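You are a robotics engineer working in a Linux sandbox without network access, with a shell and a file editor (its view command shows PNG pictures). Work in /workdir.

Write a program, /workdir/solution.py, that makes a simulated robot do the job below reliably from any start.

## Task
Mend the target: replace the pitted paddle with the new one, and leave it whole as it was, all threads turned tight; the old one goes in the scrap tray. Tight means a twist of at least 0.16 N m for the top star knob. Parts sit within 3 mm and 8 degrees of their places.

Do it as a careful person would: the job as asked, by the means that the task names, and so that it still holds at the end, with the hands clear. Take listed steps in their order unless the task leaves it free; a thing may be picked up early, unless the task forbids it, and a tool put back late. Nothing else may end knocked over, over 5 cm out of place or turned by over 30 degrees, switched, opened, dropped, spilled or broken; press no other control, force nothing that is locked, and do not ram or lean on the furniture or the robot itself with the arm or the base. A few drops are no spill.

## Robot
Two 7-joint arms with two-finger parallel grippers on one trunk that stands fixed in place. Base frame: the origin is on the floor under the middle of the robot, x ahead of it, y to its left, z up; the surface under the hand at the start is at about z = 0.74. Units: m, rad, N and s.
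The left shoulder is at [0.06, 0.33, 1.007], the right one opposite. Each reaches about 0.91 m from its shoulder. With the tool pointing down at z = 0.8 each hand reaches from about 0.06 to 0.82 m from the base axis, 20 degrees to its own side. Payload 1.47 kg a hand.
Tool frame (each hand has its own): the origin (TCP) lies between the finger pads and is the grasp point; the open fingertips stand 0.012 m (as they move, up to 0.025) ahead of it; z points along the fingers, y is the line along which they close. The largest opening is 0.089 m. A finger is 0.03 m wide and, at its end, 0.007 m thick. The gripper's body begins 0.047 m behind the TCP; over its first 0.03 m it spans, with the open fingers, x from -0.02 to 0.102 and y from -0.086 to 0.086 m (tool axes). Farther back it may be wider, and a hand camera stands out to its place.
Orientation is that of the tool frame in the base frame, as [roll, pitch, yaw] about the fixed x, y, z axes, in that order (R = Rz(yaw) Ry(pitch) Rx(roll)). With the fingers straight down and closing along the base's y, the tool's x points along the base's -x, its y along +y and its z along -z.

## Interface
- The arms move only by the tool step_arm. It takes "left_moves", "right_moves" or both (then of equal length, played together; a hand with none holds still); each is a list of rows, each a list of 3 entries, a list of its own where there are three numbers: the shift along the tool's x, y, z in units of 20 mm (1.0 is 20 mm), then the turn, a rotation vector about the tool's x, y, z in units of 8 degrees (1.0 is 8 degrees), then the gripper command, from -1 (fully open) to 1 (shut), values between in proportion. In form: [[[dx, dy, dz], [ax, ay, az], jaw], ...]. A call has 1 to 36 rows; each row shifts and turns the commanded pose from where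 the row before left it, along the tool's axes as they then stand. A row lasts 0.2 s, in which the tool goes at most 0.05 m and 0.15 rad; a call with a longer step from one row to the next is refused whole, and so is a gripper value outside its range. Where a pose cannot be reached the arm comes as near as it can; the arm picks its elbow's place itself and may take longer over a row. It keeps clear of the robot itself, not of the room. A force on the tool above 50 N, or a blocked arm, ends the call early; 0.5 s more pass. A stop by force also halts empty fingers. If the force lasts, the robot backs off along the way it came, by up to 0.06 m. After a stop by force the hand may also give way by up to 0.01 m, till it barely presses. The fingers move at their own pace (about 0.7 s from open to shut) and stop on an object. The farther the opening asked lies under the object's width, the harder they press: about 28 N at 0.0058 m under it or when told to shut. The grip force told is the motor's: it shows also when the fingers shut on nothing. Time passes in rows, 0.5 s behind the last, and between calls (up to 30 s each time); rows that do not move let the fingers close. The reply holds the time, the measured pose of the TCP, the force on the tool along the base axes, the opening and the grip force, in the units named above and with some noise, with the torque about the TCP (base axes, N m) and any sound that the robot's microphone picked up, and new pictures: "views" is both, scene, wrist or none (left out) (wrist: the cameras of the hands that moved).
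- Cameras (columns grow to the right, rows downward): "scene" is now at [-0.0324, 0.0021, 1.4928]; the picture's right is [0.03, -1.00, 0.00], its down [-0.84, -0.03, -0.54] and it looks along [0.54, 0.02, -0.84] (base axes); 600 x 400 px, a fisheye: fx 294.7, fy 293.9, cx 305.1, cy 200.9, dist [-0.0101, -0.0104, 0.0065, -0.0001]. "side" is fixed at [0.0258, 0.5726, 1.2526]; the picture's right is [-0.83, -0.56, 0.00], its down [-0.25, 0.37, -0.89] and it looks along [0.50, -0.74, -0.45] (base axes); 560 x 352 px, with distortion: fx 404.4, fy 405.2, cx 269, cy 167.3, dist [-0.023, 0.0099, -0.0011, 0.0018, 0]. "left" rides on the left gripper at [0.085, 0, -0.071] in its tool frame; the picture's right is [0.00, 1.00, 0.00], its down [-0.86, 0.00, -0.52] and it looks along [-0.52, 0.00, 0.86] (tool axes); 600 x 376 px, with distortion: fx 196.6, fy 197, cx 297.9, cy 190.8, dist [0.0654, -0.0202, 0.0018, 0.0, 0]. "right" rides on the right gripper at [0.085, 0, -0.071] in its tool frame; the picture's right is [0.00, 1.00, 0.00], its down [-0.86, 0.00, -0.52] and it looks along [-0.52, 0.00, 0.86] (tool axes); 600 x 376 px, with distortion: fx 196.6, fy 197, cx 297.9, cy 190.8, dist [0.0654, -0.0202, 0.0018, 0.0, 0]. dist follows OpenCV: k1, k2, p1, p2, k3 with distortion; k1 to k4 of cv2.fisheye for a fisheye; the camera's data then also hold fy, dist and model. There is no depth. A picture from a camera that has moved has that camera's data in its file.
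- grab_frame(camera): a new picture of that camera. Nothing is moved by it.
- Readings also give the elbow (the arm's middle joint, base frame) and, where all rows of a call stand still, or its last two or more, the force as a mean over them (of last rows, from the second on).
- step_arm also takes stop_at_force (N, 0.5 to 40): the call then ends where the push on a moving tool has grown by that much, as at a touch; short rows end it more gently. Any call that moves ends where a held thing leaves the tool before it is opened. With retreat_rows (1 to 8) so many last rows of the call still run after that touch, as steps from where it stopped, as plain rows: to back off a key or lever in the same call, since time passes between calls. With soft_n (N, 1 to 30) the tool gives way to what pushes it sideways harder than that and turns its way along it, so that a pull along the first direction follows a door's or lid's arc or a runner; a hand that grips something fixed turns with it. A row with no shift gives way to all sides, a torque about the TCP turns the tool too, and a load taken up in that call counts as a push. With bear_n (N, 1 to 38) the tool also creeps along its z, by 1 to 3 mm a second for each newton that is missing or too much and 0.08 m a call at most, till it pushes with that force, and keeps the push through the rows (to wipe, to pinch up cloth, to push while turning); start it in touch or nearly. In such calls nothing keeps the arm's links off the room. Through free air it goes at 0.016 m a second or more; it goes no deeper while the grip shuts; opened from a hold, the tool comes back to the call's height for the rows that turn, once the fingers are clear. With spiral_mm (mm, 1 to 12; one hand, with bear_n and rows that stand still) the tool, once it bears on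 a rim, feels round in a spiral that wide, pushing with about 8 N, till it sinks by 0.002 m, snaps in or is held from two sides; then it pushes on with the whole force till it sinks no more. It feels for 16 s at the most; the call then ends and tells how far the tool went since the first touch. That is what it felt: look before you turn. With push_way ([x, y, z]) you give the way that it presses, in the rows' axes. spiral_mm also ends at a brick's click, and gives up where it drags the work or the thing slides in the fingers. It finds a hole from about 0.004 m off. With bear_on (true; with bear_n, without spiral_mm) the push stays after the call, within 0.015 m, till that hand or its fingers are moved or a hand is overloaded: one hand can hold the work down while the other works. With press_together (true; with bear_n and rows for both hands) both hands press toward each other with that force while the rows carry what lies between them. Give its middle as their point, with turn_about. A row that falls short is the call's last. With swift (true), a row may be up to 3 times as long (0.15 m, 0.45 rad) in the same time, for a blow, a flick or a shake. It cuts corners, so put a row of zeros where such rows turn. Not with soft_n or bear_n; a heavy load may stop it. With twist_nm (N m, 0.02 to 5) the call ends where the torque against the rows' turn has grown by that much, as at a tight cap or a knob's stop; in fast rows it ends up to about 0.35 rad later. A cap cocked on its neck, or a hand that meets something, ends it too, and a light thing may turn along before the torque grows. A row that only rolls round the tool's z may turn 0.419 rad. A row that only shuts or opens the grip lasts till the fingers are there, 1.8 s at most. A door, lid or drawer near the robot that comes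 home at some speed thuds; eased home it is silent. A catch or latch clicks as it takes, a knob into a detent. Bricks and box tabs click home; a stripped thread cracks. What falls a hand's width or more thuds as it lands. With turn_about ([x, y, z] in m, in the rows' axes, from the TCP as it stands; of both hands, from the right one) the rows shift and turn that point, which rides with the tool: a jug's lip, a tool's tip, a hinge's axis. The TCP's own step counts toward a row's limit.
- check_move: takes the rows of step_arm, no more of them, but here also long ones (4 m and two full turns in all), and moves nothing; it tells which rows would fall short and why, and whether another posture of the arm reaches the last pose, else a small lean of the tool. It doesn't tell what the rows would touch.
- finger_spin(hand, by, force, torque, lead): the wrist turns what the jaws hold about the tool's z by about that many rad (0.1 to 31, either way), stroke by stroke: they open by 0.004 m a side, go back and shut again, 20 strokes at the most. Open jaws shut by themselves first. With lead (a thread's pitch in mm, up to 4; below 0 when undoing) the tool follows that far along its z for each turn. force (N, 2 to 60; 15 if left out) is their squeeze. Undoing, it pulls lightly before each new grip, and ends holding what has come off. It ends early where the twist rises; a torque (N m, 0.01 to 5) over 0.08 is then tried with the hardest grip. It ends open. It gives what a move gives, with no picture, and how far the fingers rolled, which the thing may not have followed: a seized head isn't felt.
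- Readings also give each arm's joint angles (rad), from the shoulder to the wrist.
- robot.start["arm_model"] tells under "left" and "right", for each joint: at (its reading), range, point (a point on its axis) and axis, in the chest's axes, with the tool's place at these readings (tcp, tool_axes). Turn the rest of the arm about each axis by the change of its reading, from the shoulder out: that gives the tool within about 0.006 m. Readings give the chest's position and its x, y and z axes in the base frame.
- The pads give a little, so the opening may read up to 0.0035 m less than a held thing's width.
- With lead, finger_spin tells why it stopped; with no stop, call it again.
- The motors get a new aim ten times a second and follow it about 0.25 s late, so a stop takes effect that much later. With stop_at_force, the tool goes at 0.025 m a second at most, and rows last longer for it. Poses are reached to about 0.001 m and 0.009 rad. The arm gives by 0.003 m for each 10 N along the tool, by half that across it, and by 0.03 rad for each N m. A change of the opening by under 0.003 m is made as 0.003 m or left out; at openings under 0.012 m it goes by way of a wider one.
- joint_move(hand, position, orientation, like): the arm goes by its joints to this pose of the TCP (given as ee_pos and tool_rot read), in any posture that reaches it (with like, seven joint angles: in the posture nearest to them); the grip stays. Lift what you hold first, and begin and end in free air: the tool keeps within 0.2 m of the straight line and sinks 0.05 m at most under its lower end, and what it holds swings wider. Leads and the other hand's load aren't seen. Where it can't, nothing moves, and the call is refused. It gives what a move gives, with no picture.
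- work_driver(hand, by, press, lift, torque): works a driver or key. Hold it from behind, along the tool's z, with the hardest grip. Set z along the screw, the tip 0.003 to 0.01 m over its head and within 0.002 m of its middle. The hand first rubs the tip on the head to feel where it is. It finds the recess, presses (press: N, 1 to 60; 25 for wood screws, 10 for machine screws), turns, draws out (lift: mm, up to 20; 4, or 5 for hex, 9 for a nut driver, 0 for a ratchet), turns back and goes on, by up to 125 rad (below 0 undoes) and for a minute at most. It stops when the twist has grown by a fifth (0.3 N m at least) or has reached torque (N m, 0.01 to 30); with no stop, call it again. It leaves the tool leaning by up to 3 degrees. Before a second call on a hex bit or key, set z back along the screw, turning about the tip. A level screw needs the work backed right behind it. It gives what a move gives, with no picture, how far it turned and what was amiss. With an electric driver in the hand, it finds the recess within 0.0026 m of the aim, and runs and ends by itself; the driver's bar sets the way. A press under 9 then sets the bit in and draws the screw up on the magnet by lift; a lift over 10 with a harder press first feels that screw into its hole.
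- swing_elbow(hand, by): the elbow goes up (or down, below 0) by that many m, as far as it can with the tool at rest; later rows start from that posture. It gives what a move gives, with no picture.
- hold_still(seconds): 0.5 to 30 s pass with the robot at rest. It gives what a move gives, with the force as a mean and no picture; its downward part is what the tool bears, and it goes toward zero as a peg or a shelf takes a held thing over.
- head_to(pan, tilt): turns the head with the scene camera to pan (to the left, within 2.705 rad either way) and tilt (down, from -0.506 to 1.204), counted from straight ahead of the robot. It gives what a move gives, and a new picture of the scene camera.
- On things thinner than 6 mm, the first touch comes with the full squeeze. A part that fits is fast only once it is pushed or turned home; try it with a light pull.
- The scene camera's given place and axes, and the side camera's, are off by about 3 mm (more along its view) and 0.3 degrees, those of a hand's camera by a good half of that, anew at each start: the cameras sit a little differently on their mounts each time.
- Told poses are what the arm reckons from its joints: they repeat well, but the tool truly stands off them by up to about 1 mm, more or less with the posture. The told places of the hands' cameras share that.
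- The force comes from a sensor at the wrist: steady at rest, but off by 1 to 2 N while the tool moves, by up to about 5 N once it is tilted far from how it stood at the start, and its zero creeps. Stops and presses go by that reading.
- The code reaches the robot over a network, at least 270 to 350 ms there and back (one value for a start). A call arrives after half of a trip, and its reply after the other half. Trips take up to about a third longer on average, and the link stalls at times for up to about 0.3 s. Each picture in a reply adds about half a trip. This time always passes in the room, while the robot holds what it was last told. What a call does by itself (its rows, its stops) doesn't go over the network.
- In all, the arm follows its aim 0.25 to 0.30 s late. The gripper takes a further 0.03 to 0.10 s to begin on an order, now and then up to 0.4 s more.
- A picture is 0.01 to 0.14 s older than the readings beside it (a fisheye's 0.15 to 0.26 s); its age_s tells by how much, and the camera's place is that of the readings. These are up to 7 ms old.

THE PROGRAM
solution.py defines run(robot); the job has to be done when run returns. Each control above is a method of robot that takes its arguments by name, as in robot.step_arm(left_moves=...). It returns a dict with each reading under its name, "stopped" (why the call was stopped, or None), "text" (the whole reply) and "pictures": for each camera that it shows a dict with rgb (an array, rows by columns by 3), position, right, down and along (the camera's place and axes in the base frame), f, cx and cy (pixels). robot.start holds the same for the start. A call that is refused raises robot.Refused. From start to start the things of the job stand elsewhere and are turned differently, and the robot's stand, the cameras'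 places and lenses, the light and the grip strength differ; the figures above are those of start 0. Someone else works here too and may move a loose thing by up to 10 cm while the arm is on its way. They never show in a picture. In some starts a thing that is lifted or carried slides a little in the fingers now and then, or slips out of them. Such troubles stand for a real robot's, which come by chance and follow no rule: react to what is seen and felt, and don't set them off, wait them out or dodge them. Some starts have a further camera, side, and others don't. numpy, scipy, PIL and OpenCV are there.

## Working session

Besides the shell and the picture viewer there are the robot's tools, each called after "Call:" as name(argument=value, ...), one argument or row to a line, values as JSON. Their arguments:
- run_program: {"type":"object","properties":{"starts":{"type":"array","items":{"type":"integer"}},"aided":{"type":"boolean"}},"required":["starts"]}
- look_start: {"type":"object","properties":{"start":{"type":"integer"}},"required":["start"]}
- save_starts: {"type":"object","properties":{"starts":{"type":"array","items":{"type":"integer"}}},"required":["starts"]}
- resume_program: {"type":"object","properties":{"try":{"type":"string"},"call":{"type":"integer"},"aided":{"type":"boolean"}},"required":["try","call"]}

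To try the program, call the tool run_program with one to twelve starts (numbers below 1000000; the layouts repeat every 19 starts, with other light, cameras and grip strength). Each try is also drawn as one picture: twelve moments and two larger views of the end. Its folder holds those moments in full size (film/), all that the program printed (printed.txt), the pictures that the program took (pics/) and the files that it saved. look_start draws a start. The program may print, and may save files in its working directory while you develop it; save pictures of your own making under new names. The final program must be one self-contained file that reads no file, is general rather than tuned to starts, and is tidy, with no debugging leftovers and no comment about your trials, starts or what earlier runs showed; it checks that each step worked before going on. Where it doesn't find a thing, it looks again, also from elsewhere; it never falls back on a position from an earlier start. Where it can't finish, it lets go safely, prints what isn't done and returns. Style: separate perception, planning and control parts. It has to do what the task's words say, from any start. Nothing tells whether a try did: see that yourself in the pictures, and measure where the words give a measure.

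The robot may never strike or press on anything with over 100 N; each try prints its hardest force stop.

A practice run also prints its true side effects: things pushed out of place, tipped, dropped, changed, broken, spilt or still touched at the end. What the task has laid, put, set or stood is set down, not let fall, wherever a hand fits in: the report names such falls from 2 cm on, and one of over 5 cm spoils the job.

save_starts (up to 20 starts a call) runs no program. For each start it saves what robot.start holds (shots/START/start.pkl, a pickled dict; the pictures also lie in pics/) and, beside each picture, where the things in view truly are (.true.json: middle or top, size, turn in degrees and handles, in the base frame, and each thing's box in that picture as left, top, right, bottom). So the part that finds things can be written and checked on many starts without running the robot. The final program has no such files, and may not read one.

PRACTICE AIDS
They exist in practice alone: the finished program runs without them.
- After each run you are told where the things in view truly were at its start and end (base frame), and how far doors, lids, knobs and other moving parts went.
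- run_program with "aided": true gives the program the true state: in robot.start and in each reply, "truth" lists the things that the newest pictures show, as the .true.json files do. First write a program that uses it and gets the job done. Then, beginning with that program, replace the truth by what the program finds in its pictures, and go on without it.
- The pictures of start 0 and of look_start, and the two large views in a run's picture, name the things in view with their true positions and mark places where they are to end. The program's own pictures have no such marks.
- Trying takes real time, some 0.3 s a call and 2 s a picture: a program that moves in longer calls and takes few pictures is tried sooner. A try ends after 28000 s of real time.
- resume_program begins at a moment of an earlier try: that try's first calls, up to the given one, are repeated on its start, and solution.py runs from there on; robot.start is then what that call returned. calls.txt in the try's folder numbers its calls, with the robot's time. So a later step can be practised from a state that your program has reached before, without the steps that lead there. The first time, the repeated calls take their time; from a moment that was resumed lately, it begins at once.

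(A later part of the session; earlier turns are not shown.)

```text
truly, at the start (base frame, m): target stand middle [0.474, -0.197, 0.826], turned -100.0 degrees; white paddle middle [0.467, -0.237, 0.789], turned -100.0 degrees; brass sleeve middle [0.474, -0.197, 0.813], turned -100.0 degrees; new paddle middle [0.437, -0.456, 0.746], turned -12.0 degrees; brass sleeve middle [0.474, -0.197, 0.861], turned -100.0 degrees; yellow paddle middle [0.467, -0.237, 0.884], turned -100.0 degrees; top star knob middle [0.474, -0.197, 0.914], turned -100.0 degrees; pitted paddle middle [0.482, -0.157, 0.837], turned 80.0 degrees; scrap tray top [0.435, 0.04, 0.744], turned -90.0 degrees; wooden peg block middle [0.504, -0.391, 0.765], turned -101.0 degrees; scrap tray middle [0.435, 0.04, 0.755], turned -90.0 degrees; patch pack middle [0.345, -0.53, 0.749], turned -86.0 degrees
truly, at the end (base frame, m): target stand middle [0.474, -0.197, 0.826], turned -100.0 degrees; white paddle middle [0.467, -0.237, 0.789], turned -100.0 degrees; brass sleeve middle [0.474, -0.197, 0.813], turned -100.0 degrees; new paddle middle [0.436, -0.456, 0.957], turned -13.0 degrees; brass sleeve middle [0.474, -0.197, 0.861], turned -100.0 degrees; yellow paddle middle [0.467, -0.237, 0.884], turned -100.0 degrees; top star knob middle [0.474, -0.197, 0.914], turned -100.0 degrees; pitted paddle middle [0.482, -0.157, 0.837], turned 80.0 degrees; scrap tray top [0.435, 0.04, 0.744], turned -90.0 degrees; mop box middle [0.445, -0.531, 0.748], turned -86.0 degrees; patch pack middle [0.345, -0.53, 0.749], turned -86.0 degrees; wooden peg block middle [0.504, -0.39, 0.765], turned -102.0 degrees; mailer left inner wall middle [0.38, -0.658, 0.741], turned to 0.0 degrees (shut 90.0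, open 0.0); mailer left wall top middle [0.38, -0.69, 0.741], turned to 0.0 degrees (shut 90.0, open 0.0); mailer left outer wall middle [0.38, -0.722, 0.741], turned to -0.0 degrees (shut 90.0, open 0.0); mailer left back ear middle [0.464, -0.73, 0.741], turned to 0.0 degrees (shut 90.0, open 0.0)
truly, parts that move: mailer left inner wall turns from 90 (shut) to 0 (open) degrees: 0 at the start, 0 to 0 on the way, 0 at the end; mailer left wall top turns from 90 (shut) to 0 (open) degrees: 0 at the start, 0 to 0 on the way, 0 at the end; mailer left outer wall turns from 90 (shut) to 0 (open) degrees: -0 at the start, -0 to -0 on the way, -0 at the end; mailer left back ear turns from 90 (shut) to 0 (open) degrees: 0 at the start, 0 to 0 on the way, 0 at the end
new {'name': 'new paddle', 'centre': [0.437, -0.456, 0.746], 'size': [0.1, 0.02, 0.045], 'yaw': -12.0, 'tilt': 90, 'foot_top_z': [0.731, 0.761]}
new {'name': 'new paddle', 'centre': [0.437, -0.456, 0.746], 'size': [0.1, 0.02, 0.045], 'yaw': -12.0, 'tilt': 90, 'foot_top_z': [0.731, 0.761]} 25.6
new {'name': 'new paddle', 'centre': [0.437, -0.456, 0.746], 'size': [0.1, 0.02, 0.045], 'yaw': -12.0, 'tilt': 90, 'foot_top_z': [0.731, 0.761]}
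new {'name': 'new paddle', 'centre': [0.437, -0.456, 0.746], 'size': [0.1, 0.02, 0.045], 'yaw': -12.0, 'tilt': 90, 'foot_top_z': [0.731, 0.761]} 31.1
go right [ 0.3974 -0.4473  0.7779] err [0.015  0.2796 6.9   ] [-0.04 -0.29  0.31] F [-1.2, -0.3, 3.4] w 0.0405 stopped in row 11 (right hand): the force on the tool changed by as much as was asked; the commanded pose now lies on the row's line, as far along as the tool got t 34.6
grip right 0.0 0.026 27.9 [-0.3, -0.1, 3.6] [0.06, -0.02, -0.05] None
  inhand held [40.   1.  33.2] 178.8 90 w 0.026 27.9 F [-0.3, -0.1, 3.6] [0.06, -0.02, -0.05] None 36.1
  inhand held [39.5  0.7 32.9] 179.8 90 w 0.026 27.9 F [0.0, 0.1, -1.0] [0.0, 0.03, 0.01] None 39.0
  inhand held [40.1  0.2 32.9] 179.2 90 w 0.026 27.9 F [-0.4, 0.0, -0.9] [-0.01, -0.02, 0.0] None 42.2
  inhand held [39.5  0.8 32.8] 179.1 90 w 0.026 27.0 F [-0.3, 0.1, -1.0] [0.0, -0.01, 0.0] None 45.3
real 68.83732199668884

start 9: the program ran to its end; ended at 46 s after 28 calls; force stops 0; side effects: tree orange is still touched; picture: runs/005_start9/film.png
truly, at the start (base frame, m): target stand middle [0.488, -0.082, 0.826], turned -72.0 degrees; white paddle middle [0.501, -0.12, 0.789], turned -72.0 degrees; brass sleeve middle [0.488, -0.082, 0.813], turned -72.0 degrees; new paddle middle [0.443, -0.276, 0.773], turned 179.0 degrees; brass sleeve middle [0.488, -0.081, 0.861], turned -72.0 degrees; yellow paddle middle [0.501, -0.12, 0.884], turned -72.0 degrees; top star knob middle [0.488, -0.082, 0.914], turned -72.0 degrees; pitted paddle middle [0.476, -0.043, 0.836], turned 108.0 degrees; scrap tray top [0.435, 0.14, 0.744], turned -90.0 degrees; wooden peg block middle [0.42, -0.284, 0.765], turned -106.0 degrees; mop box middle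 [0.445, -0.43, 0.748], turned -86.0 degrees; patch pack middle [0.345, -0.43, 0.749], turned -86.0 degrees; scrap tray middle [0.435, 0.14, 0.755], turned -90.0 degrees
truly, at the end (base frame, m): target stand middle [0.488, -0.082, 0.826], turned -72.0 degrees; white paddle middle [0.501, -0.12, 0.789], turned -72.0 degrees; brass sleeve middle [0.488, -0.082, 0.813], turned -72.0 degrees; new paddle middle [0.444, -0.277, 0.974], turned 180.0 degrees; brass sleeve middle [0.488, -0.081, 0.861], turned -72.0 degrees; yellow paddle middle [0.501, -0.12, 0.884], turned -72.0 degrees; top star knob middle [0.488, -0.082, 0.914], turned -72.0 degrees; pitted paddle middle [0.476, -0.043, 0.836], turned 108.0 degrees; scrap tray top [0.435, 0.14, 0.744], turned -90.0 degrees; wooden peg block middle [0.42, -0.286, 0.765], turned -107.0 degrees; mop box middle [0.445, -0.43, 0.748], turned -86.0 degrees; patch pack middle [0.345, -0.43, 0.749], turned -86.0 degrees; mailer left inner wall middle [0.38, -0.558, 0.741], turned to 0.0 degrees (shut 90.0, open 0.0); scrap tray middle [0.435, 0.14, 0.755], turned -90.0 degrees; mailer left wall top middle [0.38, -0.59, 0.741], turned to 0.0 degrees (shut 90.0, open 0.0); target leaflet middle [0.795, -0.038, 0.873], turned -94.0 degrees
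truly, parts that move: mailer left inner wall turns from 90 (shut) to 0 (open) degrees: 0 at the start, 0 to 0 on the way, 0 at the end; mailer left wall top turns from 90 (shut) to 0 (open) degrees: 0 at the start, 0 to 0 on the way, 0 at the end; mailer left outer wall turns from 90 (shut) to 0 (open) degrees: -0 at the start, -0 to -0 on the way, -0 at the end; mailer left back ear turns from 90 (shut) to 0 (open) degrees: 0 at the start, 0 to 0 on the way, 0 at the end
new {'name': 'new paddle', 'centre': [0.443, -0.276, 0.773], 'size': [0.1, 0.02, 0.045], 'yaw': 179.0, 'tilt': 7, 'foot_top_z': [0.745, 0.801]}
new {'name': 'new paddle', 'centre': [0.443, -0.276, 0.773], 'size': [0.1, 0.02, 0.045], 'yaw': 179.0, 'tilt': 7, 'foot_top_z': [0.745, 0.801]} 25.8
new {'name': 'new paddle', 'centre': [0.443, -0.276, 0.773], 'size': [0.1, 0.02, 0.045], 'yaw': 179.0, 'tilt': 7, 'foot_top_z': [0.745, 0.801]}
new {'name': 'new paddle', 'centre': [0.443, -0.276, 0.773], 'size': [0.1, 0.02, 0.045], 'yaw': 179.0, 'tilt': 7, 'foot_top_z': [0.745, 0.801]} 31.6
go right [ 0.4836 -0.2764  0.7891] err [0.1062 0.3068 0.1   ] [ 0.21 -0.    0.03] F [-0.2, 0.1, -0.1] w 0.0396 None t 35.3
grip right 0.0 0.02 27.8 [-0.1, 1.6, 1.6] [0.07, -0.08, 0.01] None
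  inhand held [-39.8   0.8  17. ] 0.9 7 w 0.02 27.8 F [-0.1, 1.6, 1.6] [0.07, -0.08, 0.01] None 36.9
  inhand held [-40.1   0.4  17.3] 1.0 7 w 0.02 27.8 F [0.3, 0.1, -0.8] [-0.02, 0.0, -0.01] None 39.8
  inhand held [-40.7   0.4  16.3] 1.0 7 w 0.02 27.4 F [0.1, -0.1, -0.9] [0.02, -0.02, 0.0] None 42.7
  inhand held [-39.    0.7  16.9] 1.0 7 w 0.02 28.0 F [-0.3, 0.0, -1.1] [0.0, -0.07, 0.0] None 45.6
real 62.69089865684509

start 10: the program ran to its end; ended at 44 s after 28 calls; force stops 0; side effects: tree orange is still touched; picture: runs/005_start10/film.png
truly, at the start (base frame, m): target stand middle [0.628, -0.038, 0.826], turned -87.0 degrees; white paddle middle [0.63, -0.078, 0.789], turned -87.0 degrees; brass sleeve middle [0.628, -0.038, 0.813], turned -87.0 degrees; new paddle middle [0.487, -0.199, 0.765], turned 147.0 degrees; brass sleeve middle [0.628, -0.037, 0.861], turned -87.0 degrees; yellow paddle middle [0.63, -0.078, 0.884], turned -87.0 degrees; top star knob middle [0.628, -0.038, 0.914], turned -87.0 degrees; pitted paddle middle [0.626, 0.003, 0.837], turned 93.0 degrees; scrap tray top [0.535, 0.19, 0.744], turned -90.0 degrees; wooden peg block middle [0.558, -0.235, 0.765], turned -75.0 degrees; patch pack middle [0.445, -0.38, 0.749], turned -86.0 degrees
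truly, at the end (base frame, m): target stand middle [0.628, -0.038, 0.826], turned -87.0 degrees; white paddle middle [0.63, -0.078, 0.789], turned -87.0 degrees; brass sleeve middle [0.628, -0.038, 0.813], turned -87.0 degrees; new paddle middle [0.487, -0.199, 0.956], turned 148.0 degrees; brass sleeve middle [0.628, -0.037, 0.861], turned -87.0 degrees; yellow paddle middle [0.63, -0.078, 0.884], turned -87.0 degrees; top star knob middle [0.628, -0.038, 0.914], turned -87.0 degrees; pitted paddle middle [0.626, 0.003, 0.837], turned 93.0 degrees; scrap tray top [0.535, 0.19, 0.744], turned -90.0 degrees; wooden peg block middle [0.558, -0.235, 0.765], turned -75.0 degrees; mop box middle [0.545, -0.38, 0.748], turned -86.0 degrees; patch pack middle [0.445, -0.38, 0.749], turned -86.0 degrees; mailer left inner wall middle [0.48, -0.508, 0.741], turned to 0.0 degrees (shut 90.0, open 0.0); mailer left wall top middle [0.48, -0.54, 0.741], turned to 0.0 degrees (shut 90.0, open 0.0); target leaflet middle [0.834, 0.021, 0.873], turned -98.0 degrees; mailer left outer wall middle [0.48, -0.572, 0.741], turned to -0.0 degrees (shut 90.0, open 0.0)
truly, parts that move: mailer left inner wall turns from 90 (shut) to 0 (open) degrees: 0 at the start, 0 to 0 on the way, 0 at the end; mailer left front ear turns from 90 (shut) to 0 (open) degrees: -0 at the start, -0 to -0 on the way, -0 at the end; mailer left wall top turns from 90 (shut) to 0 (open) degrees: 0 at the start, 0 to 0 on the way, 0 at the end; mailer left outer wall turns from 90 (shut) to 0 (open) degrees: -0 at the start, -0 to -0 on the way, -0 at the end; mailer left back ear turns from 90 (shut) to 0 (open) degrees: 0 at the start, 0 to 0 on the way, 0 at the end
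new {'name': 'new paddle', 'centre': [0.487, -0.199, 0.765], 'size': [0.1, 0.02, 0.045], 'yaw': 147.0, 'tilt': 4, 'foot_top_z': [0.738, 0.791]}
new {'name': 'new paddle', 'centre': [0.487, -0.199, 0.765], 'size': [0.1, 0.02, 0.045], 'yaw': 147.0, 'tilt': 4, 'foot_top_z': [0.738, 0.791]} 24.2
new {'name': 'new paddle', 'centre': [0.487, -0.199, 0.765], 'size': [0.1, 0.02, 0.045], 'yaw': 147.0, 'tilt': 4, 'foot_top_z': [0.738, 0.791]}
new {'name': 'new paddle', 'centre': [0.487, -0.199, 0.765], 'size': [0.1, 0.02, 0.045], 'yaw': 147.0, 'tilt': 4, 'foot_top_z': [0.738, 0.791]} 29.7
go right [ 0.52   -0.2201  0.7965] err [-0.9662  0.9579  7.5   ] [ 0.08 -0.05  0.19] F [-1.3, -0.7, -0.2] w 0.04 stopped in row 11 (right hand): the force on the tool changed by as much as was asked; the commanded pose now lies on the row's line, as far along as the tool got t 33.4
grip right 0.0 0.0198 28.0 [0.8, 0.6, 1.8] [0.07, -0.06, -0.02] None
  inhand held [40.6 -1.2 33.5] 180.9 5 w 0.0198 28.0 F [0.8, 0.6, 1.8] [0.07, -0.06, -0.02] None 34.9
  inhand held [40.1 -1.7 34.7] 180.8 5 w 0.0198 28.1 F [0.1, 0.4, -1.2] [-0.07, -0.01, 0.0] None 37.7
  inhand held [40.  -1.4 33.5] 181.0 5 w 0.0198 27.6 F [0.0, 0.2, -0.4] [-0.05, -0.04, 0.0] None 40.7
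  inhand held [40.3 -1.8 34. ] 181.0 5 w 0.0198 27.7 F [-0.1, 0.1, -0.9] [-0.02, -0.05, 0.0] None 43.8
real 57.511489391326904

start 11: the program ran to its end; ended at 49 s after 28 calls; force stops 0; side effects: tree orange is still touched; picture: runs/005_start11/film.png
truly, at the start (base frame, m): target stand middle [0.622, -0.082, 0.826], turned -98.0 degrees; white paddle middle [0.616, -0.122, 0.789], turned -98.0 degrees; brass sleeve middle [0.622, -0.082, 0.813], turned -98.0 degrees; new paddle middle [0.478, -0.295, 0.765], turned -166.0 degrees; brass sleeve middle [0.622, -0.082, 0.861], turned -98.0 degrees; yellow paddle middle [0.616, -0.122, 0.884], turned -98.0 degrees; top star knob middle [0.622, -0.082, 0.914], turned -98.0 degrees; pitted paddle middle [0.627, -0.042, 0.836], turned 82.0 degrees; scrap tray top [0.535, 0.14, 0.744], turned -90.0 degrees; scrap tray middle [0.535, 0.14, 0.755], turned -90.0 degrees; wooden peg block middle [0.615, -0.288, 0.765], turned -103.0 degrees; patch pack middle [0.445, -0.43, 0.749], turned -86.0 degrees; mop box middle [0.545, -0.43, 0.748], turned -86.0 degrees
truly, at the end (base frame, m): target stand middle [0.622, -0.082, 0.826], turned -98.0 degrees; white paddle middle [0.616, -0.122, 0.789], turned -98.0 degrees; brass sleeve middle [0.622, -0.082, 0.813], turned -98.0 degrees; new paddle middle [0.479, -0.295, 0.965], turned -166.0 degrees; brass sleeve middle [0.622, -0.082, 0.861], turned -98.0 degrees; yellow paddle middle [0.616, -0.122, 0.884], turned -98.0 degrees; top star knob middle [0.622, -0.082, 0.914], turned -98.0 degrees; pitted paddle middle [0.627, -0.042, 0.836], turned 82.0 degrees; scrap tray top [0.535, 0.14, 0.744], turned -90.0 degrees; wooden peg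 block middle [0.615, -0.288, 0.765], turned -103.0 degrees; mop box middle [0.545, -0.43, 0.748], turned -86.0 degrees; patch pack middle [0.445, -0.43, 0.749], turned -86.0 degrees; mailer left inner wall middle [0.48, -0.558, 0.741], turned to 0.0 degrees (shut 90.0, open 0.0); target leaflet middle [0.846, -0.171, 0.873], turned -89.0 degrees; mailer left wall top middle [0.48, -0.59, 0.741], turned to 0.0 degrees (shut 90.0, open 0.0); mailer left outer wall middle [0.48, -0.622, 0.741], turned to -0.0 degrees (shut 90.0, open 0.0)
truly, parts that move: mailer left inner wall turns from 90 (shut) to 0 (open) degrees: 0 at the start, 0 to 0 on the way, 0 at the end; mailer left wall top turns from 90 (shut) to 0 (open) degrees: 0 at the start, 0 to 0 on the way, 0 at the end; mailer left front ear turns from 90 (shut) to 0 (open) degrees: -0 at the start, -0 to -0 on the way, -0 at the end; mailer left outer wall turns from 90 (shut) to 0 (open) degrees: -0 at the start, -0 to -0 on the way, -0 at the end
new {'name': 'new paddle', 'centre': [0.478, -0.295, 0.765], 'size': [0.1, 0.02, 0.045], 'yaw': -166.0, 'tilt': 4, 'foot_top_z': [0.738, 0.791]}
new {'name': 'new paddle', 'centre': [0.478, -0.295, 0.765], 'size': [0.1, 0.02, 0.045], 'yaw': -166.0, 'tilt': 4, 'foot_top_z': [0.738, 0.791]} 28.1
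new {'name': 'new paddle', 'centre': [0.478, -0.295, 0.765], 'size': [0.1, 0.02, 0.045], 'yaw': -166.0, 'tilt': 4, 'foot_top_z': [0.738, 0.791]}
new {'name': 'new paddle', 'centre': [0.478, -0.295, 0.765], 'size': [0.1, 0.02, 0.045], 'yaw': -166.0, 'tilt': 4, 'foot_top_z': [0.738, 0.791]} 34.1
go right [ 0.5172 -0.2847  0.7899] err [-0.097   0.5022  0.9   ] [0.14 0.27 0.09] F [0.2, 0.1, 0.1] w 0.0397 None t 37.7
grip right 0.0 0.02 27.5 [0.0, 0.1, 0.0] [-0.02, -0.01, 0.01] None
  inhand held [-40.3   0.6  25.2] 0.9 4 w 0.02 27.5 F [0.0, 0.1, 0.0] [-0.02, -0.01, 0.01] None 39.2
  inhand held [-39.5   1.2  24.5] 1.0 5 w 0.02 27.3 F [0.1, 0.0, -1.0] [0.02, -0.02, 0.0] None 42.0
  inhand held [-38.8   0.7  25.8] 0.1 4 w 0.02 27.7 F [0.1, 0.0, -0.6] [0.01, -0.03, 0.0] None 45.4
  inhand held [-39.1   1.   25.2] 0.2 5 w 0.02 27.7 F [0.1, -0.5, -0.5] [0.07, -0.02, 0.0] None 48.7
real 58.93680453300476

start 12: the program ran to its end; ended at 42 s after 28 calls; force stops 0; side effects: none; picture: runs/005_start12/film.png
truly, at the start (base frame, m): target stand middle [0.532, -0.103, 0.826], turned -55.0 degrees; white paddle middle [0.555, -0.136, 0.789], turned -55.0 degrees; brass sleeve middle [0.532, -0.103, 0.813], turned -55.0 degrees; new paddle middle [0.453, -0.315, 0.773], turned -105.0 degrees; brass sleeve middle [0.532, -0.102, 0.861], turned -55.0 degrees; yellow paddle middle [0.555, -0.136, 0.884], turned -55.0 degrees; top star knob middle [0.532, -0.103, 0.914], turned -55.0 degrees; pitted paddle middle [0.509, -0.07, 0.836], turned 125.0 degrees; scrap tray top [0.535, 0.14, 0.744], turned -90.0 degrees; wooden peg block middle [0.51, -0.311, 0.765], turned -90.0 degrees; patch pack middle [0.445, -0.43, 0.749], turned -86.0 degrees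; mop box middle [0.545, -0.43, 0.748], turned -86.0 degrees; scrap tray middle [0.535, 0.14, 0.755], turned -90.0 degrees
truly, at the end (base frame, m): target stand middle [0.532, -0.103, 0.826], turned -55.0 degrees; white paddle middle [0.555, -0.136, 0.789], turned -55.0 degrees; brass sleeve middle [0.532, -0.103, 0.813], turned -55.0 degrees; new paddle middle [0.453, -0.315, 0.773], turned -105.0 degrees; brass sleeve middle [0.532, -0.102, 0.861], turned -55.0 degrees; yellow paddle middle [0.555, -0.136, 0.884], turned -55.0 degrees; top star knob middle [0.532, -0.103, 0.914], turned -55.0 degrees; pitted paddle middle [0.509, -0.07, 0.836], turned 125.0 degrees; scrap tray top [0.535, 0.14, 0.744], turned -90.0 degrees; wooden peg block middle [0.51, -0.311, 0.765], turned -90.0 degrees; patch pack middle [0.445, -0.43, 0.749], turned -86.0 degrees; mop box middle [0.545, -0.43, 0.748], turned -86.0 degrees; mailer left inner wall middle [0.48, -0.558, 0.741], turned to 0.0 degrees (shut 90.0, open 0.0); target leaflet middle [0.823, -0.151, 0.873], turned -94.0 degrees; mailer left outer wall middle [0.48, -0.622, 0.741], turned to -0.0 degrees (shut 90.0, open 0.0); mailer left front ear middle [0.396, -0.63, 0.741], turned to -0.0 degrees (shut 90.0, open 0.0)
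truly, parts that move: mailer left inner wall turns from 90 (shut) to 0 (open) degrees: 0 at the start, 0 to 0 on the way, 0 at the end; mailer left wall top turns from 90 (shut) to 0 (open) degrees: 0 at the start, 0 to 0 on the way, 0 at the end; mailer left front ear turns from 90 (shut) to 0 (open) degrees: -0 at the start, -0 to -0 on the way, -0 at the end; mailer left outer wall turns from 90 (shut) to 0 (open) degrees: -0 at the start, -0 to -0 on the way, -0 at the end
new {'name': 'new paddle', 'centre': [0.453, -0.315, 0.773], 'size': [0.1, 0.02, 0.045], 'yaw': -105.0, 'tilt': 7, 'foot_top_z': [0.745, 0.801]}
new {'name': 'new paddle', 'centre': [0.453, -0.315, 0.773], 'size': [0.1, 0.02, 0.045], 'yaw': -105.0, 'tilt': 7, 'foot_top_z': [0.745, 0.801]} 23.4
new {'name': 'new paddle', 'centre': [0.453, -0.315, 0.773], 'size': [0.1, 0.02, 0.045], 'yaw': -105.0, 'tilt': 7, 'foot_top_z': [0.745, 0.801]}
new {'name': 'new paddle', 'centre': [0.453, -0.315, 0.773], 'size': [0.1, 0.02, 0.045], 'yaw': -105.0, 'tilt': 7, 'foot_top_z': [0.745, 0.801]} 28.9
go right [ 0.4636 -0.2761  0.8143] err [ 0.1178 -0.22   25.3   ] [ 0.22  0.15 -0.31] F [-0.7, -0.6, 1.1] w 0.0399 stopped in row 8 (right hand): the force on the tool changed by as much as was asked; the commanded pose now lies on the row's line, as far along as the tool got t 31.8
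grip right 0.0 0.0 22.9 [-0.1, 0.0, 0.4] [-0.01, -0.02, 0.01] None
  inhand held [40.8 -0.2 41.1] 180.3 7 w 0.0 22.9 F [-0.1, 0.0, 0.4] [-0.01, -0.02, 0.01] None 33.3
  inhand held [ 40.5   0.5 217.1] 179.9 7 w 0.0 22.6 F [-0.1, 0.2, -0.3] [-0.05, -0.01, -0.01] None 35.9
  inhand held [223.9  21.7 228. ] 179.9 7 w 0.0 22.4 F [-0.2, -0.1, 0.0] [0.01, -0.04, 0.0] None 38.7
  inhand held [ 42.1  -0.4 215.5] 179.8 7 w 0.0 22.7 F [-0.6, 0.1, -0.3] [-0.03, -0.09, 0.0] None 41.5
real 55.3076856136322

start 13: the program ran to its end; ended at 44 s after 28 calls; force stops 0; side effects: tree orange is still touched; picture: runs/005_start13/film.png
truly, at the start (base frame, m): target stand middle [0.467, -0.065, 0.826], turned -131.0 degrees; white paddle middle [0.441, -0.095, 0.789], turned -131.0 degrees; brass sleeve middle [0.467, -0.065, 0.813], turned -131.0 degrees; new paddle middle [0.656, -0.154, 0.759], turned -52.0 degrees; brass sleeve middle [0.468, -0.064, 0.861], turned -131.0 degrees; yellow paddle middle [0.441, -0.095, 0.884], turned -131.0 degrees; top star knob middle [0.467, -0.065, 0.914], turned -131.0 degrees; pitted paddle middle [0.494, -0.034, 0.836], turned 49.0 degrees; scrap tray top [0.535, 0.14, 0.744], turned -90.0 degrees
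truly, at the end (base frame, m): target stand middle [0.467, -0.065, 0.826], turned -131.0 degrees; white paddle middle [0.441, -0.095, 0.789], turned -131.0 degrees; brass sleeve middle [0.467, -0.065, 0.813], turned -131.0 degrees; new paddle middle [0.658, -0.155, 0.974], turned -51.0 degrees; brass sleeve middle [0.468, -0.064, 0.861], turned -131.0 degrees; yellow paddle middle [0.441, -0.095, 0.884], turned -131.0 degrees; top star knob middle [0.467, -0.065, 0.914], turned -131.0 degrees; pitted paddle middle [0.494, -0.034, 0.836], turned 49.0 degrees; scrap tray top [0.535, 0.14, 0.744], turned -90.0 degrees; wooden peg block middle [0.583, -0.256, 0.765], turned -80.0 degrees; target leaflet middle [0.901, -0.05, 0.873], turned -90.0 degrees; scrap tray middle [0.535, 0.14, 0.755], turned -90.0 degrees; mop box middle [0.545, -0.43, 0.748], turned -86.0 degrees; patch pack middle [0.445, -0.43, 0.749], turned -86.0 degrees
truly, parts that move: mailer left inner wall turns from 90 (shut) to 0 (open) degrees: 0 at the start, 0 to 0 on the way, 0 at the end; mailer left wall top turns from 90 (shut) to 0 (open) degrees: 0 at the start, 0 to 0 on the way, 0 at the end; mailer left front ear turns from 90 (shut) to 0 (open) degrees: -0 at the start, -0 to -0 on the way, -0 at the end
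new {'name': 'new paddle', 'centre': [0.656, -0.154, 0.759], 'size': [0.1, 0.02, 0.045], 'yaw': -52.0, 'tilt': 7, 'foot_top_z': [0.731, 0.787]}
new {'name': 'new paddle', 'centre': [0.656, -0.154, 0.759], 'size': [0.1, 0.02, 0.045], 'yaw': -52.0, 'tilt': 7, 'foot_top_z': [0.731, 0.787]} 24.1
new {'name': 'new paddle', 'centre': [0.656, -0.154, 0.759], 'size': [0.1, 0.02, 0.045], 'yaw': -52.0, 'tilt': 7, 'foot_top_z': [0.731, 0.787]}
new {'name': 'new paddle', 'centre': [0.656, -0.154, 0.759], 'size': [0.1, 0.02, 0.045], 'yaw': -52.0, 'tilt': 7, 'foot_top_z': [0.731, 0.787]} 29.8
go right [ 0.6305 -0.122   0.7751] err [-0.5657  0.0856  0.1   ] [-0.11  0.32  0.09] F [0.1, 0.0, 0.1] w 0.0403 None t 33.4
grip right 0.0 0.0199 27.4 [0.1, 0.1, 0.0] [-0.02, 0.03, -0.01] None
  inhand held [41.2 -0.1 16.3] 180.8 7 w 0.0199 27.4 F [0.1, 0.1, 0.0] [-0.02, 0.03, -0.01] None 34.8
  inhand held [41.5 -0.2 15.4] 180.2 7 w 0.0199 27.7 F [0.2, 0.0, -1.4] [0.02, 0.05, -0.01] None 37.9
  inhand held [42.6  0.1 16. ] 180.2 7 w 0.0199 28.0 F [0.0, -0.1, -1.0] [0.05, 0.02, 0.0] None 40.5
  inhand held [41.8  0.5 16.9] 180.7 7 w 0.0199 27.6 F [0.3, 0.0, -1.5] [0.01, 0.05, -0.01] None 43.2
real 60.55012106895447

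start 14: the program ran to its end; ended at 56 s after 30 calls; force stops 0; side effects: tree orange is still touched; picture: runs/005_start14/film.png
truly, at the start (base frame, m): target stand middle [0.475, -0.221, 0.826], turned -96.0 degrees; white paddle middle [0.47, -0.261, 0.789], turned -96.0 degrees; brass sleeve middle [0.475, -0.221, 0.813], turned -96.0 degrees; new paddle middle [0.315, -0.508, 0.746], turned -159.0 degrees; brass sleeve middle [0.475, -0.221, 0.861], turned -96.0 degrees; yellow paddle middle [0.47, -0.261, 0.884], turned -96.0 degrees; top star knob middle [0.475, -0.221, 0.914], turned -96.0 degrees; pitted paddle middle [0.479, -0.181, 0.837], turned 84.0 degrees; scrap tray top [0.385, -0.01, 0.744], turned -90.0 degrees; wooden peg block middle [0.398, -0.424, 0.765], turned -92.0 degrees; mop box middle [0.395, -0.58, 0.748], turned -86.0 degrees; patch pack middle [0.295, -0.584, 0.749], turned -86.0 degrees; scrap tray middle [0.385, -0.01, 0.755], turned -90.0 degrees; mailer left inner wall middle [0.33, -0.708, 0.741], turned to 0.0 degrees (shut 90.0, open 0.0)
truly, at the end (base frame, m): target stand middle [0.475, -0.221, 0.826], turned -96.0 degrees; white paddle middle [0.47, -0.261, 0.789], turned -96.0 degrees; brass sleeve middle [0.475, -0.221, 0.813], turned -96.0 degrees; new paddle middle [0.314, -0.507, 0.954], turned -159.0 degrees; brass sleeve middle [0.475, -0.221, 0.861], turned -96.0 degrees; yellow paddle middle [0.47, -0.261, 0.884], turned -96.0 degrees; top star knob middle [0.475, -0.221, 0.914], turned -96.0 degrees; pitted paddle middle [0.479, -0.181, 0.837], turned 84.0 degrees; scrap tray top [0.385, -0.01, 0.744], turned -90.0 degrees; wooden peg block middle [0.398, -0.423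, 0.765], turned -92.0 degrees; mop box middle [0.395, -0.58, 0.748], turned -86.0 degrees; patch pack middle [0.295, -0.584, 0.749], turned -86.0 degrees; mailer left inner wall middle [0.33, -0.708, 0.741], turned to 0.0 degrees (shut 90.0, open 0.0); mailer left wall top middle [0.33, -0.74, 0.741], turned to 0.0 degrees (shut 90.0, open 0.0); mailer left outer wall middle [0.33, -0.772, 0.741], turned to -0.0 degrees (shut 90.0, open 0.0); mailer left back ear middle [0.414, -0.78, 0.741], turned to 0.0 degrees (shut 90.0, open 0.0)
truly, parts that move: mailer left inner wall turns from 90 (shut) to 0 (open) degrees: 0 at the start, 0 to 0 on the way, 0 at the end; mailer left wall top turns from 90 (shut) to 0 (open) degrees: 0 at the start, 0 to 0 on the way, 0 at the end; mailer left outer wall turns from 90 (shut) to 0 (open) degrees: -0 at the start, -0 to -0 on the way, -0 at the end; mailer left back ear turns from 90 (shut) to 0 (open) degrees: 0 at the start, 0 to 0 on the way, 0 at the end
new {'name': 'new paddle', 'centre': [0.315, -0.508, 0.746], 'size': [0.1, 0.02, 0.045], 'yaw': -159.0, 'tilt': 90, 'foot_top_z': [0.731, 0.761]}
new {'name': 'new paddle', 'centre': [0.315, -0.508, 0.746], 'size': [0.1, 0.02, 0.045], 'yaw': -159.0, 'tilt': 90, 'foot_top_z': [0.731, 0.761]} 35.5
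new {'name': 'new paddle', 'centre': [0.315, -0.508, 0.746], 'size': [0.1, 0.02, 0.045], 'yaw': -159.0, 'tilt': 90, 'foot_top_z': [0.731, 0.761]}
new {'name': 'new paddle', 'centre': [0.315, -0.508, 0.746], 'size': [0.1, 0.02, 0.045], 'yaw': -159.0, 'tilt': 90, 'foot_top_z': [0.731, 0.761]} 41.1
go right [ 0.354  -0.494   0.7779] err [ 1.19   -0.5139  6.9   ] [-0.02 -0.01  0.08] F [-0.1, -0.1, 1.1] w 0.0399 stopped in row 11 (right hand): the force on the tool changed by as much as was asked; the commanded pose now lies on the row's line, as far along as the tool got t 44.8
grip right 0.0 0.0261 27.5 [-0.5, 1.0, 4.2] [0.1, 0.03, 0.0] None
  inhand held [-41.4   0.3  33.1] 359.9 90 w 0.0261 27.5 F [-0.5, 1.0, 4.2] [0.1, 0.03, 0.0] None 46.0
  inhand held [-41.    0.4  32.7] 359.9 90 w 0.0261 27.9 F [0.2, 0.0, -1.1] [0.02, 0.01, 0.0] None 49.0
  inhand held [-40.9   0.2  36.1] 0.2 89 w 0.0261 28.1 F [0.0, -0.1, -1.0] [0.01, -0.04, 0.0] None 52.3
  inhand held [-41.    0.1  36. ] 0.1 90 w 0.0261 27.6 F [0.1, 0.0, -0.8] [0.02, -0.01, 0.01] None 55.7
real 79.12057638168335

start 16: the program ran to its end; ended at 45 s after 28 calls; force stops 0; side effects: tree orange is still touched; picture: runs/005_start16/film.png
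truly, at the start (base frame, m): target stand middle [0.559, -0.15, 0.826], turned -98.0 degrees; white paddle middle [0.554, -0.19, 0.789], turned -98.0 degrees; brass sleeve middle [0.559, -0.15, 0.813], turned -98.0 degrees; new paddle middle [0.405, -0.349, 0.755], turned 104.0 degrees; brass sleeve middle [0.559, -0.149, 0.861], turned -98.0 degrees; yellow paddle middle [0.554, -0.19, 0.884], turned -98.0 degrees; top star knob middle [0.559, -0.15, 0.914], turned -98.0 degrees; pitted paddle middle [0.565, -0.11, 0.836], turned 82.0 degrees; scrap tray top [0.435, 0.09, 0.744], turned -90.0 degrees; scrap tray middle [0.435, 0.09, 0.755], turned -90.0 degrees; wooden peg block middle [0.399, -0.32, 0.765], turned -84.0 degrees
truly, at the end (base frame, m): target stand middle [0.559, -0.15, 0.826], turned -98.0 degrees; white paddle middle [0.554, -0.19, 0.789], turned -98.0 degrees; brass sleeve middle [0.559, -0.15, 0.813], turned -98.0 degrees; new paddle middle [0.405, -0.348, 0.966], turned 105.0 degrees; brass sleeve middle [0.559, -0.149, 0.861], turned -98.0 degrees; yellow paddle middle [0.554, -0.19, 0.884], turned -98.0 degrees; top star knob middle [0.559, -0.15, 0.914], turned -98.0 degrees; pitted paddle middle [0.565, -0.11, 0.836], turned 82.0 degrees; scrap tray top [0.435, 0.09, 0.744], turned -90.0 degrees; wooden peg block middle [0.399, -0.32, 0.765], turned -84.0 degrees; mop box middle [0.445, -0.48, 0.748], turned -86.0 degrees; patch pack middle [0.345, -0.48, 0.749], turned -86.0 degrees; mailer left inner wall middle [0.38, -0.608, 0.741], turned to 0.0 degrees (shut 90.0, open 0.0); mailer left wall top middle [0.38, -0.64, 0.741], turned to 0.0 degrees (shut 90.0, open 0.0); mailer left outer wall middle [0.38, -0.672, 0.741],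 turned to -0.0 degrees (shut 90.0, open 0.0); mailer left back ear middle [0.464, -0.68, 0.741], turned to 0.0 degrees (shut 90.0, open 0.0)
truly, parts that move: mailer left inner wall turns from 90 (shut) to 0 (open) degrees: 0 at the start, 0 to 0 on the way, 0 at the end; mailer left wall top turns from 90 (shut) to 0 (open) degrees: 0 at the start, 0 to 0 on the way, 0 at the end; mailer left outer wall turns from 90 (shut) to 0 (open) degrees: -0 at the start, -0 to -0 on the way, -0 at the end; mailer left back ear turns from 90 (shut) to 0 (open) degrees: 0 at the start, 0 to 0 on the way, 0 at the end
new {'name': 'new paddle', 'centre': [0.405, -0.349, 0.755], 'size': [0.1, 0.02, 0.045], 'yaw': 104.0, 'tilt': 90, 'foot_top_z': [0.745, 0.765]}
new {'name': 'new paddle', 'centre': [0.405, -0.349, 0.755], 'size': [0.1, 0.02, 0.045], 'yaw': 104.0, 'tilt': 90, 'foot_top_z': [0.745, 0.765]} 23.9
new {'name': 'new paddle', 'centre': [0.405, -0.349, 0.755], 'size': [0.1, 0.02, 0.045], 'yaw': 104.0, 'tilt': 90, 'foot_top_z': [0.745, 0.765]}
new {'name': 'new paddle', 'centre': [0.405, -0.349, 0.755], 'size': [0.1, 0.02, 0.045], 'yaw': 104.0, 'tilt': 90, 'foot_top_z': [0.745, 0.765]} 29.6
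go right [ 0.4152 -0.3889  0.778 ] err [ 0.4022 -0.603   7.    ] [ 0.02 -0.09 -0.01] F [-0.7, -0.6, 1.4] w 0.04 stopped in row 11 (right hand): the force on the tool changed by as much as was asked; the commanded pose now lies on the row's line, as far along as the tool got t 33.4
grip right 0.0 0.026 27.7 [2.3, -0.5, 2.5] [0.02, -0.12, -0.05] None
  inhand held [41.  -0.8 24. ] 180.1 91 w 0.026 27.7 F [2.3, -0.5, 2.5] [0.02, -0.12, -0.05] None 34.9
  inhand held [41.6  0.1 23.7] 180.1 90 w 0.026 28.2 F [0.1, 0.0, -1.0] [-0.05, 0.0, 0.01] None 37.9
  inhand held [42.4 -1.4 22.6] 181.2 90 w 0.026 27.8 F [0.1, -0.3, -0.9] [-0.01, 0.0, 0.01] None 41.2
  inhand held [42.4 -0.3 23.5] 180.6 90 w 0.026 27.7 F [0.0, 0.0, -1.1] [-0.04, 0.0, 0.01] None 44.8
real 66.58300614356995

start 18: the program ran to its end; ended at 45 s after 28 calls; force stops 0; side effects: none; picture: runs/005_start18/film.png
truly, at the start (base frame, m): target stand middle [0.392, -0.096, 0.826], turned -113.0 degrees; white paddle middle [0.377, -0.133, 0.789], turned -113.0 degrees; brass sleeve middle [0.392, -0.096, 0.813], turned -113.0 degrees; new paddle middle [0.51, -0.321, 0.773], turned -43.0 degrees; brass sleeve middle [0.393, -0.096, 0.861], turned -113.0 degrees; yellow paddle middle [0.377, -0.133, 0.884], turned -113.0 degrees; top star knob middle [0.392, -0.096, 0.914], turned -113.0 degrees; pitted paddle middle [0.408, -0.059, 0.836], turned 67.0 degrees; scrap tray top [0.435, 0.14, 0.744], turned -90.0 degrees; scrap tray middle [0.435, 0.14, 0.755], turned -90.0 degrees
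truly, at the end (base frame, m): target stand middle [0.392, -0.096, 0.826], turned -113.0 degrees; white paddle middle [0.377, -0.133, 0.789], turned -113.0 degrees; brass sleeve middle [0.392, -0.096, 0.813], turned -113.0 degrees; new paddle middle [0.51, -0.321, 0.773], turned -43.0 degrees; brass sleeve middle [0.393, -0.096, 0.861], turned -113.0 degrees; yellow paddle middle [0.377, -0.133, 0.884], turned -113.0 degrees; top star knob middle [0.392, -0.096, 0.914], turned -113.0 degrees; pitted paddle middle [0.408, -0.059, 0.836], turned 67.0 degrees; scrap tray top [0.435, 0.14, 0.744], turned -90.0 degrees; wooden peg block middle [0.488, -0.303, 0.765], turned -86.0 degrees; mop box middle [0.445, -0.43, 0.748], turned -86.0 degrees; patch pack middle [0.345, -0.43, 0.749], turned -86.0 degrees; target leaflet middle [0.774, -0.148, 0.873], turned -88.0 degrees; mailer left inner wall middle [0.38, -0.558, 0.741], turned to 0.0 degrees (shut 90.0, open 0.0); mailer left wall top middle [0.38, -0.59, 0.741], turned to 0.0 degrees (shut 90.0, open 0.0); scrap tray middle [0.435, 0.14, 0.755], turned -90.0 degrees
truly, parts that move: mailer left inner wall turns from 90 (shut) to 0 (open) degrees: 0 at the start, 0 to 0 on the way, 0 at the end; mailer left wall top turns from 90 (shut) to 0 (open) degrees: 0 at the start, 0 to 0 on the way, 0 at the end; mailer left outer wall turns from 90 (shut) to 0 (open) degrees: -0 at the start, -0 to -0 on the way, -0 at the end; mailer left back ear turns from 90 (shut) to 0 (open) degrees: 0 at the start, 0 to 0 on the way, 0 at the end
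new {'name': 'new paddle', 'centre': [0.51, -0.321, 0.773], 'size': [0.1, 0.02, 0.045], 'yaw': -43.0, 'tilt': 7, 'foot_top_z': [0.745, 0.801]}
new {'name': 'new paddle', 'centre': [0.51, -0.321, 0.773], 'size': [0.1, 0.02, 0.045], 'yaw': -43.0, 'tilt': 7, 'foot_top_z': [0.745, 0.801]} 25.4
new {'name': 'new paddle', 'centre': [0.51, -0.321, 0.773], 'size': [0.1, 0.02, 0.045], 'yaw': -43.0, 'tilt': 7, 'foot_top_z': [0.745, 0.801]}
new {'name': 'new paddle', 'centre': [0.51, -0.321, 0.773], 'size': [0.1, 0.02, 0.045], 'yaw': -43.0, 'tilt': 7, 'foot_top_z': [0.745, 0.801]} 30.9
go right [ 0.4802 -0.2938  0.8141] err [-0.1802 -0.4209 25.1   ] [-0.14 -0.02 -0.32] F [0.3, 0.2, 0.3] w 0.0399 stopped in row 8 (right hand): the force on the tool changed by as much as was asked; the commanded pose now lies on the row's line, as far along as the tool got t 33.9
grip right 0.0 0.0 21.3 [-0.1, 0.2, 0.2] [-0.03, -0.02, 0.0] None
  inhand held [40.3 -0.5 41.2] 180.3 7 w 0.0 21.3 F [-0.1, 0.2, 0.2] [-0.03, -0.02, 0.0] None 35.4
  inhand held [ 40.2  -1.  217.3] 179.9 7 w 0.0 21.7 F [0.3, -0.2, 0.0] [0.02, 0.04, -0.01] None 38.0
  inhand held [239.6  85.7 227.3] 179.9 7 w 0.0 21.5 F [0.1, -0.3, -0.4] [0.06, 0.01, -0.01] None 41.1
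  inhand held [ 40.7  -0.8 216.1] 180.3 7 w 0.0 21.1 F [0.1, -0.3, 0.2] [0.05, 0.01, -0.01] None 44.2
real 54.98067259788513
```

```bash
cd /workdir; ls -la --time-style=full-iso runs/*/log.pkl | awk '{print $7,$9}'
```

```text
05:51:26.096467837 runs/005_start1/log.pkl
05:51:45.056468530 runs/005_start10/log.pkl
05:51:48.028468639 runs/005_start11/log.pkl
05:50:39.628466139 runs/005_start12/log.pkl
05:51:18.480467559 runs/005_start13/log.pkl
05:51:02.116466961 runs/005_start14/log.pkl
05:51:57.840468998 runs/005_start16/log.pkl
05:51:48.436468654 runs/005_start18/log.pkl
05:51:14.784467424 runs/005_start3/log.pkl
05:50:46.764466400 runs/005_start4/log.pkl
05:50:51.108466559 runs/005_start6/log.pkl
05:51:17.788467534 runs/005_start9/log.pkl
```

```bash
cd /workdir; cat > dev/sheet.py <<'E'
import sys,pickle,glob,numpy as np
from PIL import Image, ImageDraw
# usage: sheet.py 'glob' tag index crop scale cols
g,tag,idx,crop,sc,cols=sys.argv[1:7]; ims=[]
for d in sorted(glob.glob(g),key=lambda s:int(s.split('start')[-1])):
    L=[e for e in pickle.load(open(d+'/log.pkl','rb')) if e['tag']==tag]
    for i in idx.split(','):
        if int(i)>=len(L): continue
        e=L[int(i)]; im=Image.fromarray(e['pictures'][e['cam']]['rgb']).crop(tuple(map(int,crop.split(','))))
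        im=im.resize((int(im.width*float(sc)),int(im.height*float(sc))),Image.LANCZOS)
        ImageDraw.Draw(im).text((2,2),d.split('_')[-1],fill=(255,255,0)); ims.append(im)
cols=int(cols); w,h=ims[0].size
W=Image.new('RGB',(w*min(cols,len(ims)),h*((len(ims)+cols-1)//cols)))
for k,i in enumerate(ims): W.paste(i,((k%cols)*w,(k//cols)*h))
W.save('/workdir/pics/m.png'); print(W.size)
E
python3 dev/sheet.py 'runs/005_*' new_near 0 150,10,450,290 1.5 4
```

```text
(1800, 1260)
```

View /workdir/pics/m.png

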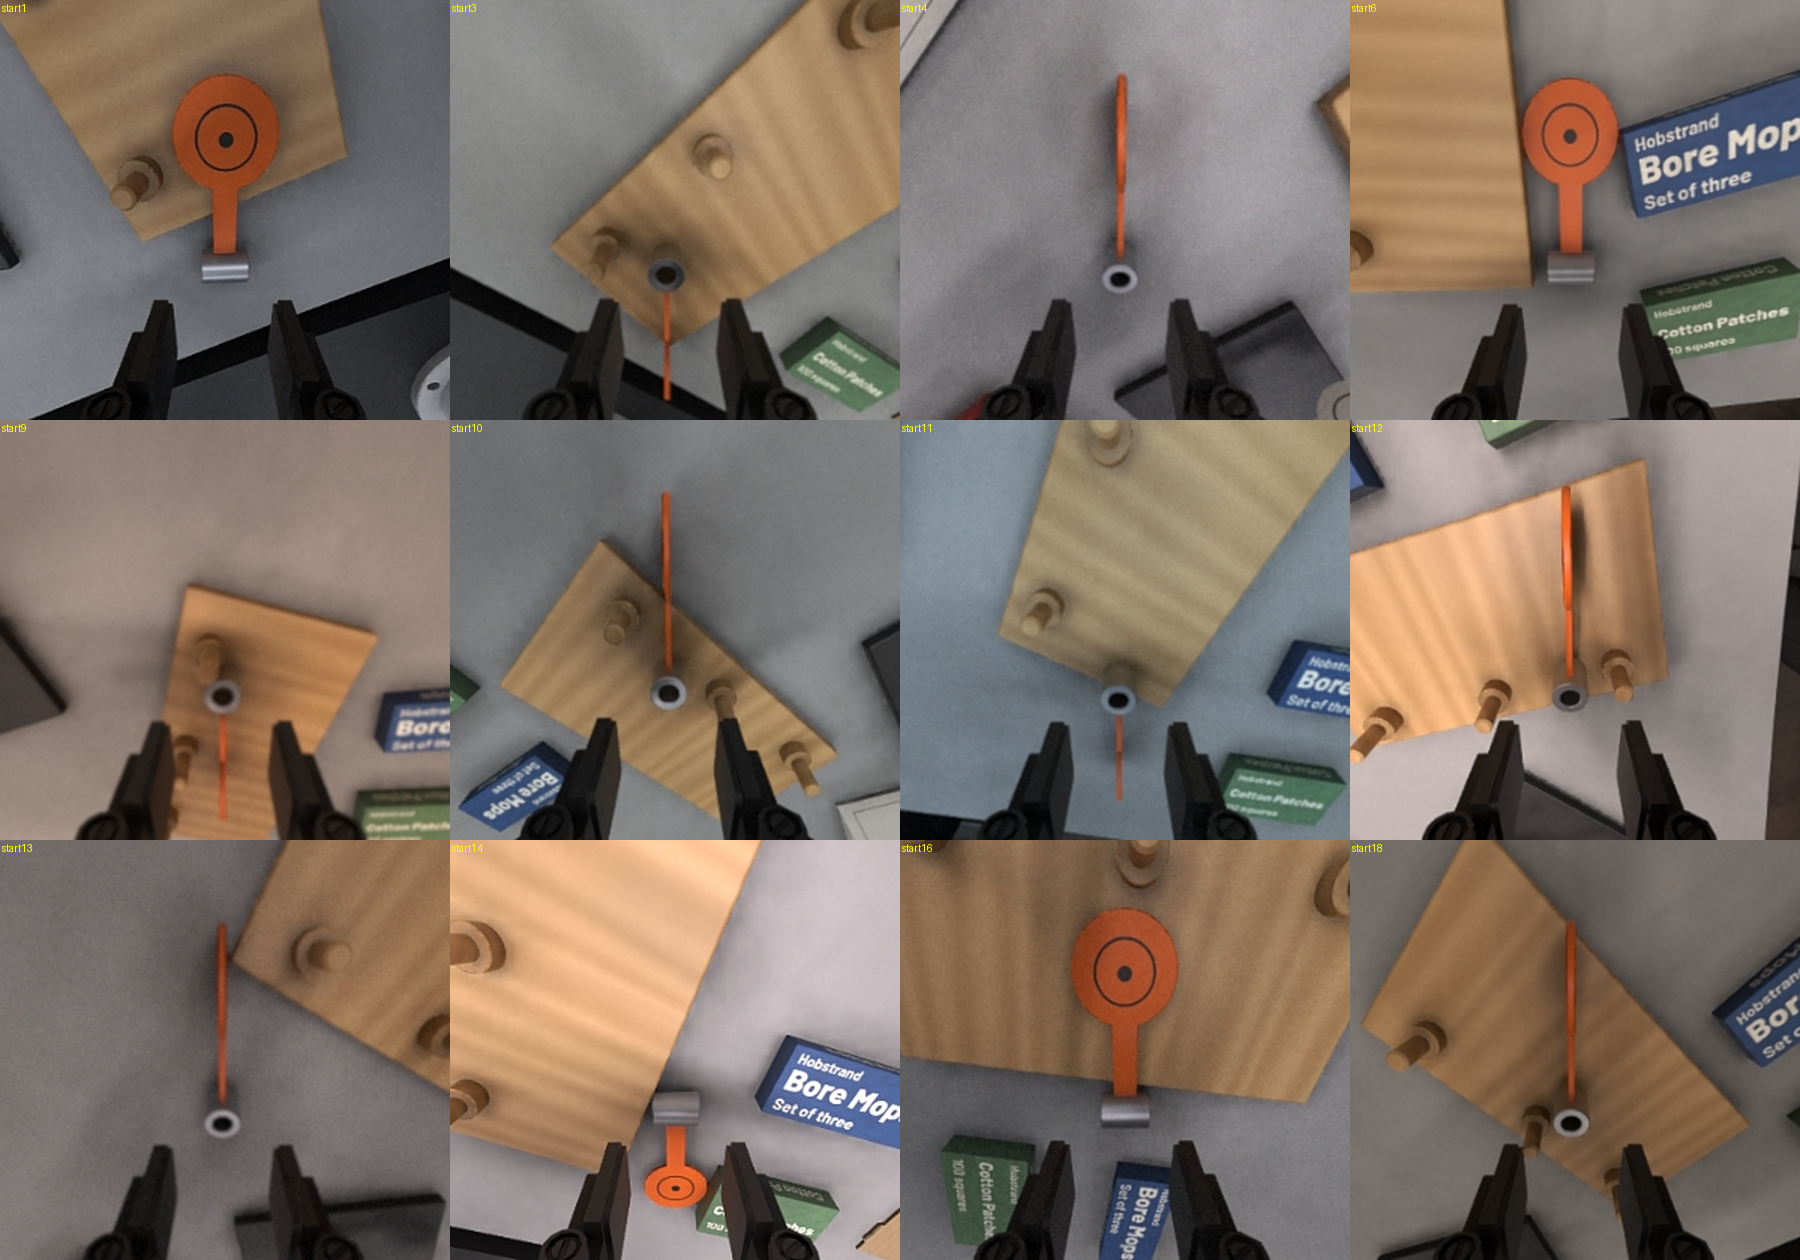

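```bash
cd /workdir; python3 - <<'E'
import pickle,numpy as np
from PIL import Image
L=pickle.load(open('runs/005_start14/log.pkl','rb'))
print([k for k in L[-1] if k!='state'], [k for k in L[-1]['state'] if 'allow' in k])
ims=[]
for e in L:
    if e['tag']=='held':
        print([t for t in e['truth'] if t['name']=='new paddle'], e['state']['right_ee_pos'])
        ims.append(Image.fromarray(e['pictures']['right']['rgb']).crop((240,160,360,340)).resize((360,540),Image.LANCZOS))
W=Image.new('RGB',(1800,940))
for i,m in enumerate(ims): W.paste(m,(360*i,0))
for i,e in enumerate([L[0],L[2],L[3]]): W.paste(Image.fromarray(e['pictures'][e['cam']]['rgb']),(600*i,540))
W.save('pics/m.png')
E
```

```text
['tag', 'cam', 'stopped', 'taken', 'truth', 'pictures'] ["right joints allow a turn about the tool's z of"]
[{'name': 'new paddle', 'centre': [0.315, -0.509, 0.746], 'size': [0.1, 0.02, 0.045], 'yaw': -159.0, 'tilt': 90, 'foot_top_z': [0.731, 0.761]}] [0.3535, -0.4938, 0.7791]
[{'name': 'new paddle', 'centre': [0.314, -0.508, 0.956], 'size': [0.1, 0.02, 0.045], 'yaw': -159.0, 'tilt': 90, 'foot_top_z': [0.941, 0.971]}] [0.352, -0.4929, 0.9888]
[{'name': 'new paddle', 'centre': [0.438, -0.236, 0.963], 'size': [0.1, 0.02, 0.045], 'yaw': -159.0, 'tilt': 89, 'foot_top_z': [0.945, 0.981]}] [0.4761, -0.2211, 0.9991]
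[{'name': 'new paddle', 'centre': [0.314, -0.508, 0.954], 'size': [0.1, 0.02, 0.045], 'yaw': -159.0, 'tilt': 90, 'foot_top_z': [0.936, 0.972]}] [0.3524, -0.4934, 0.9899]
```

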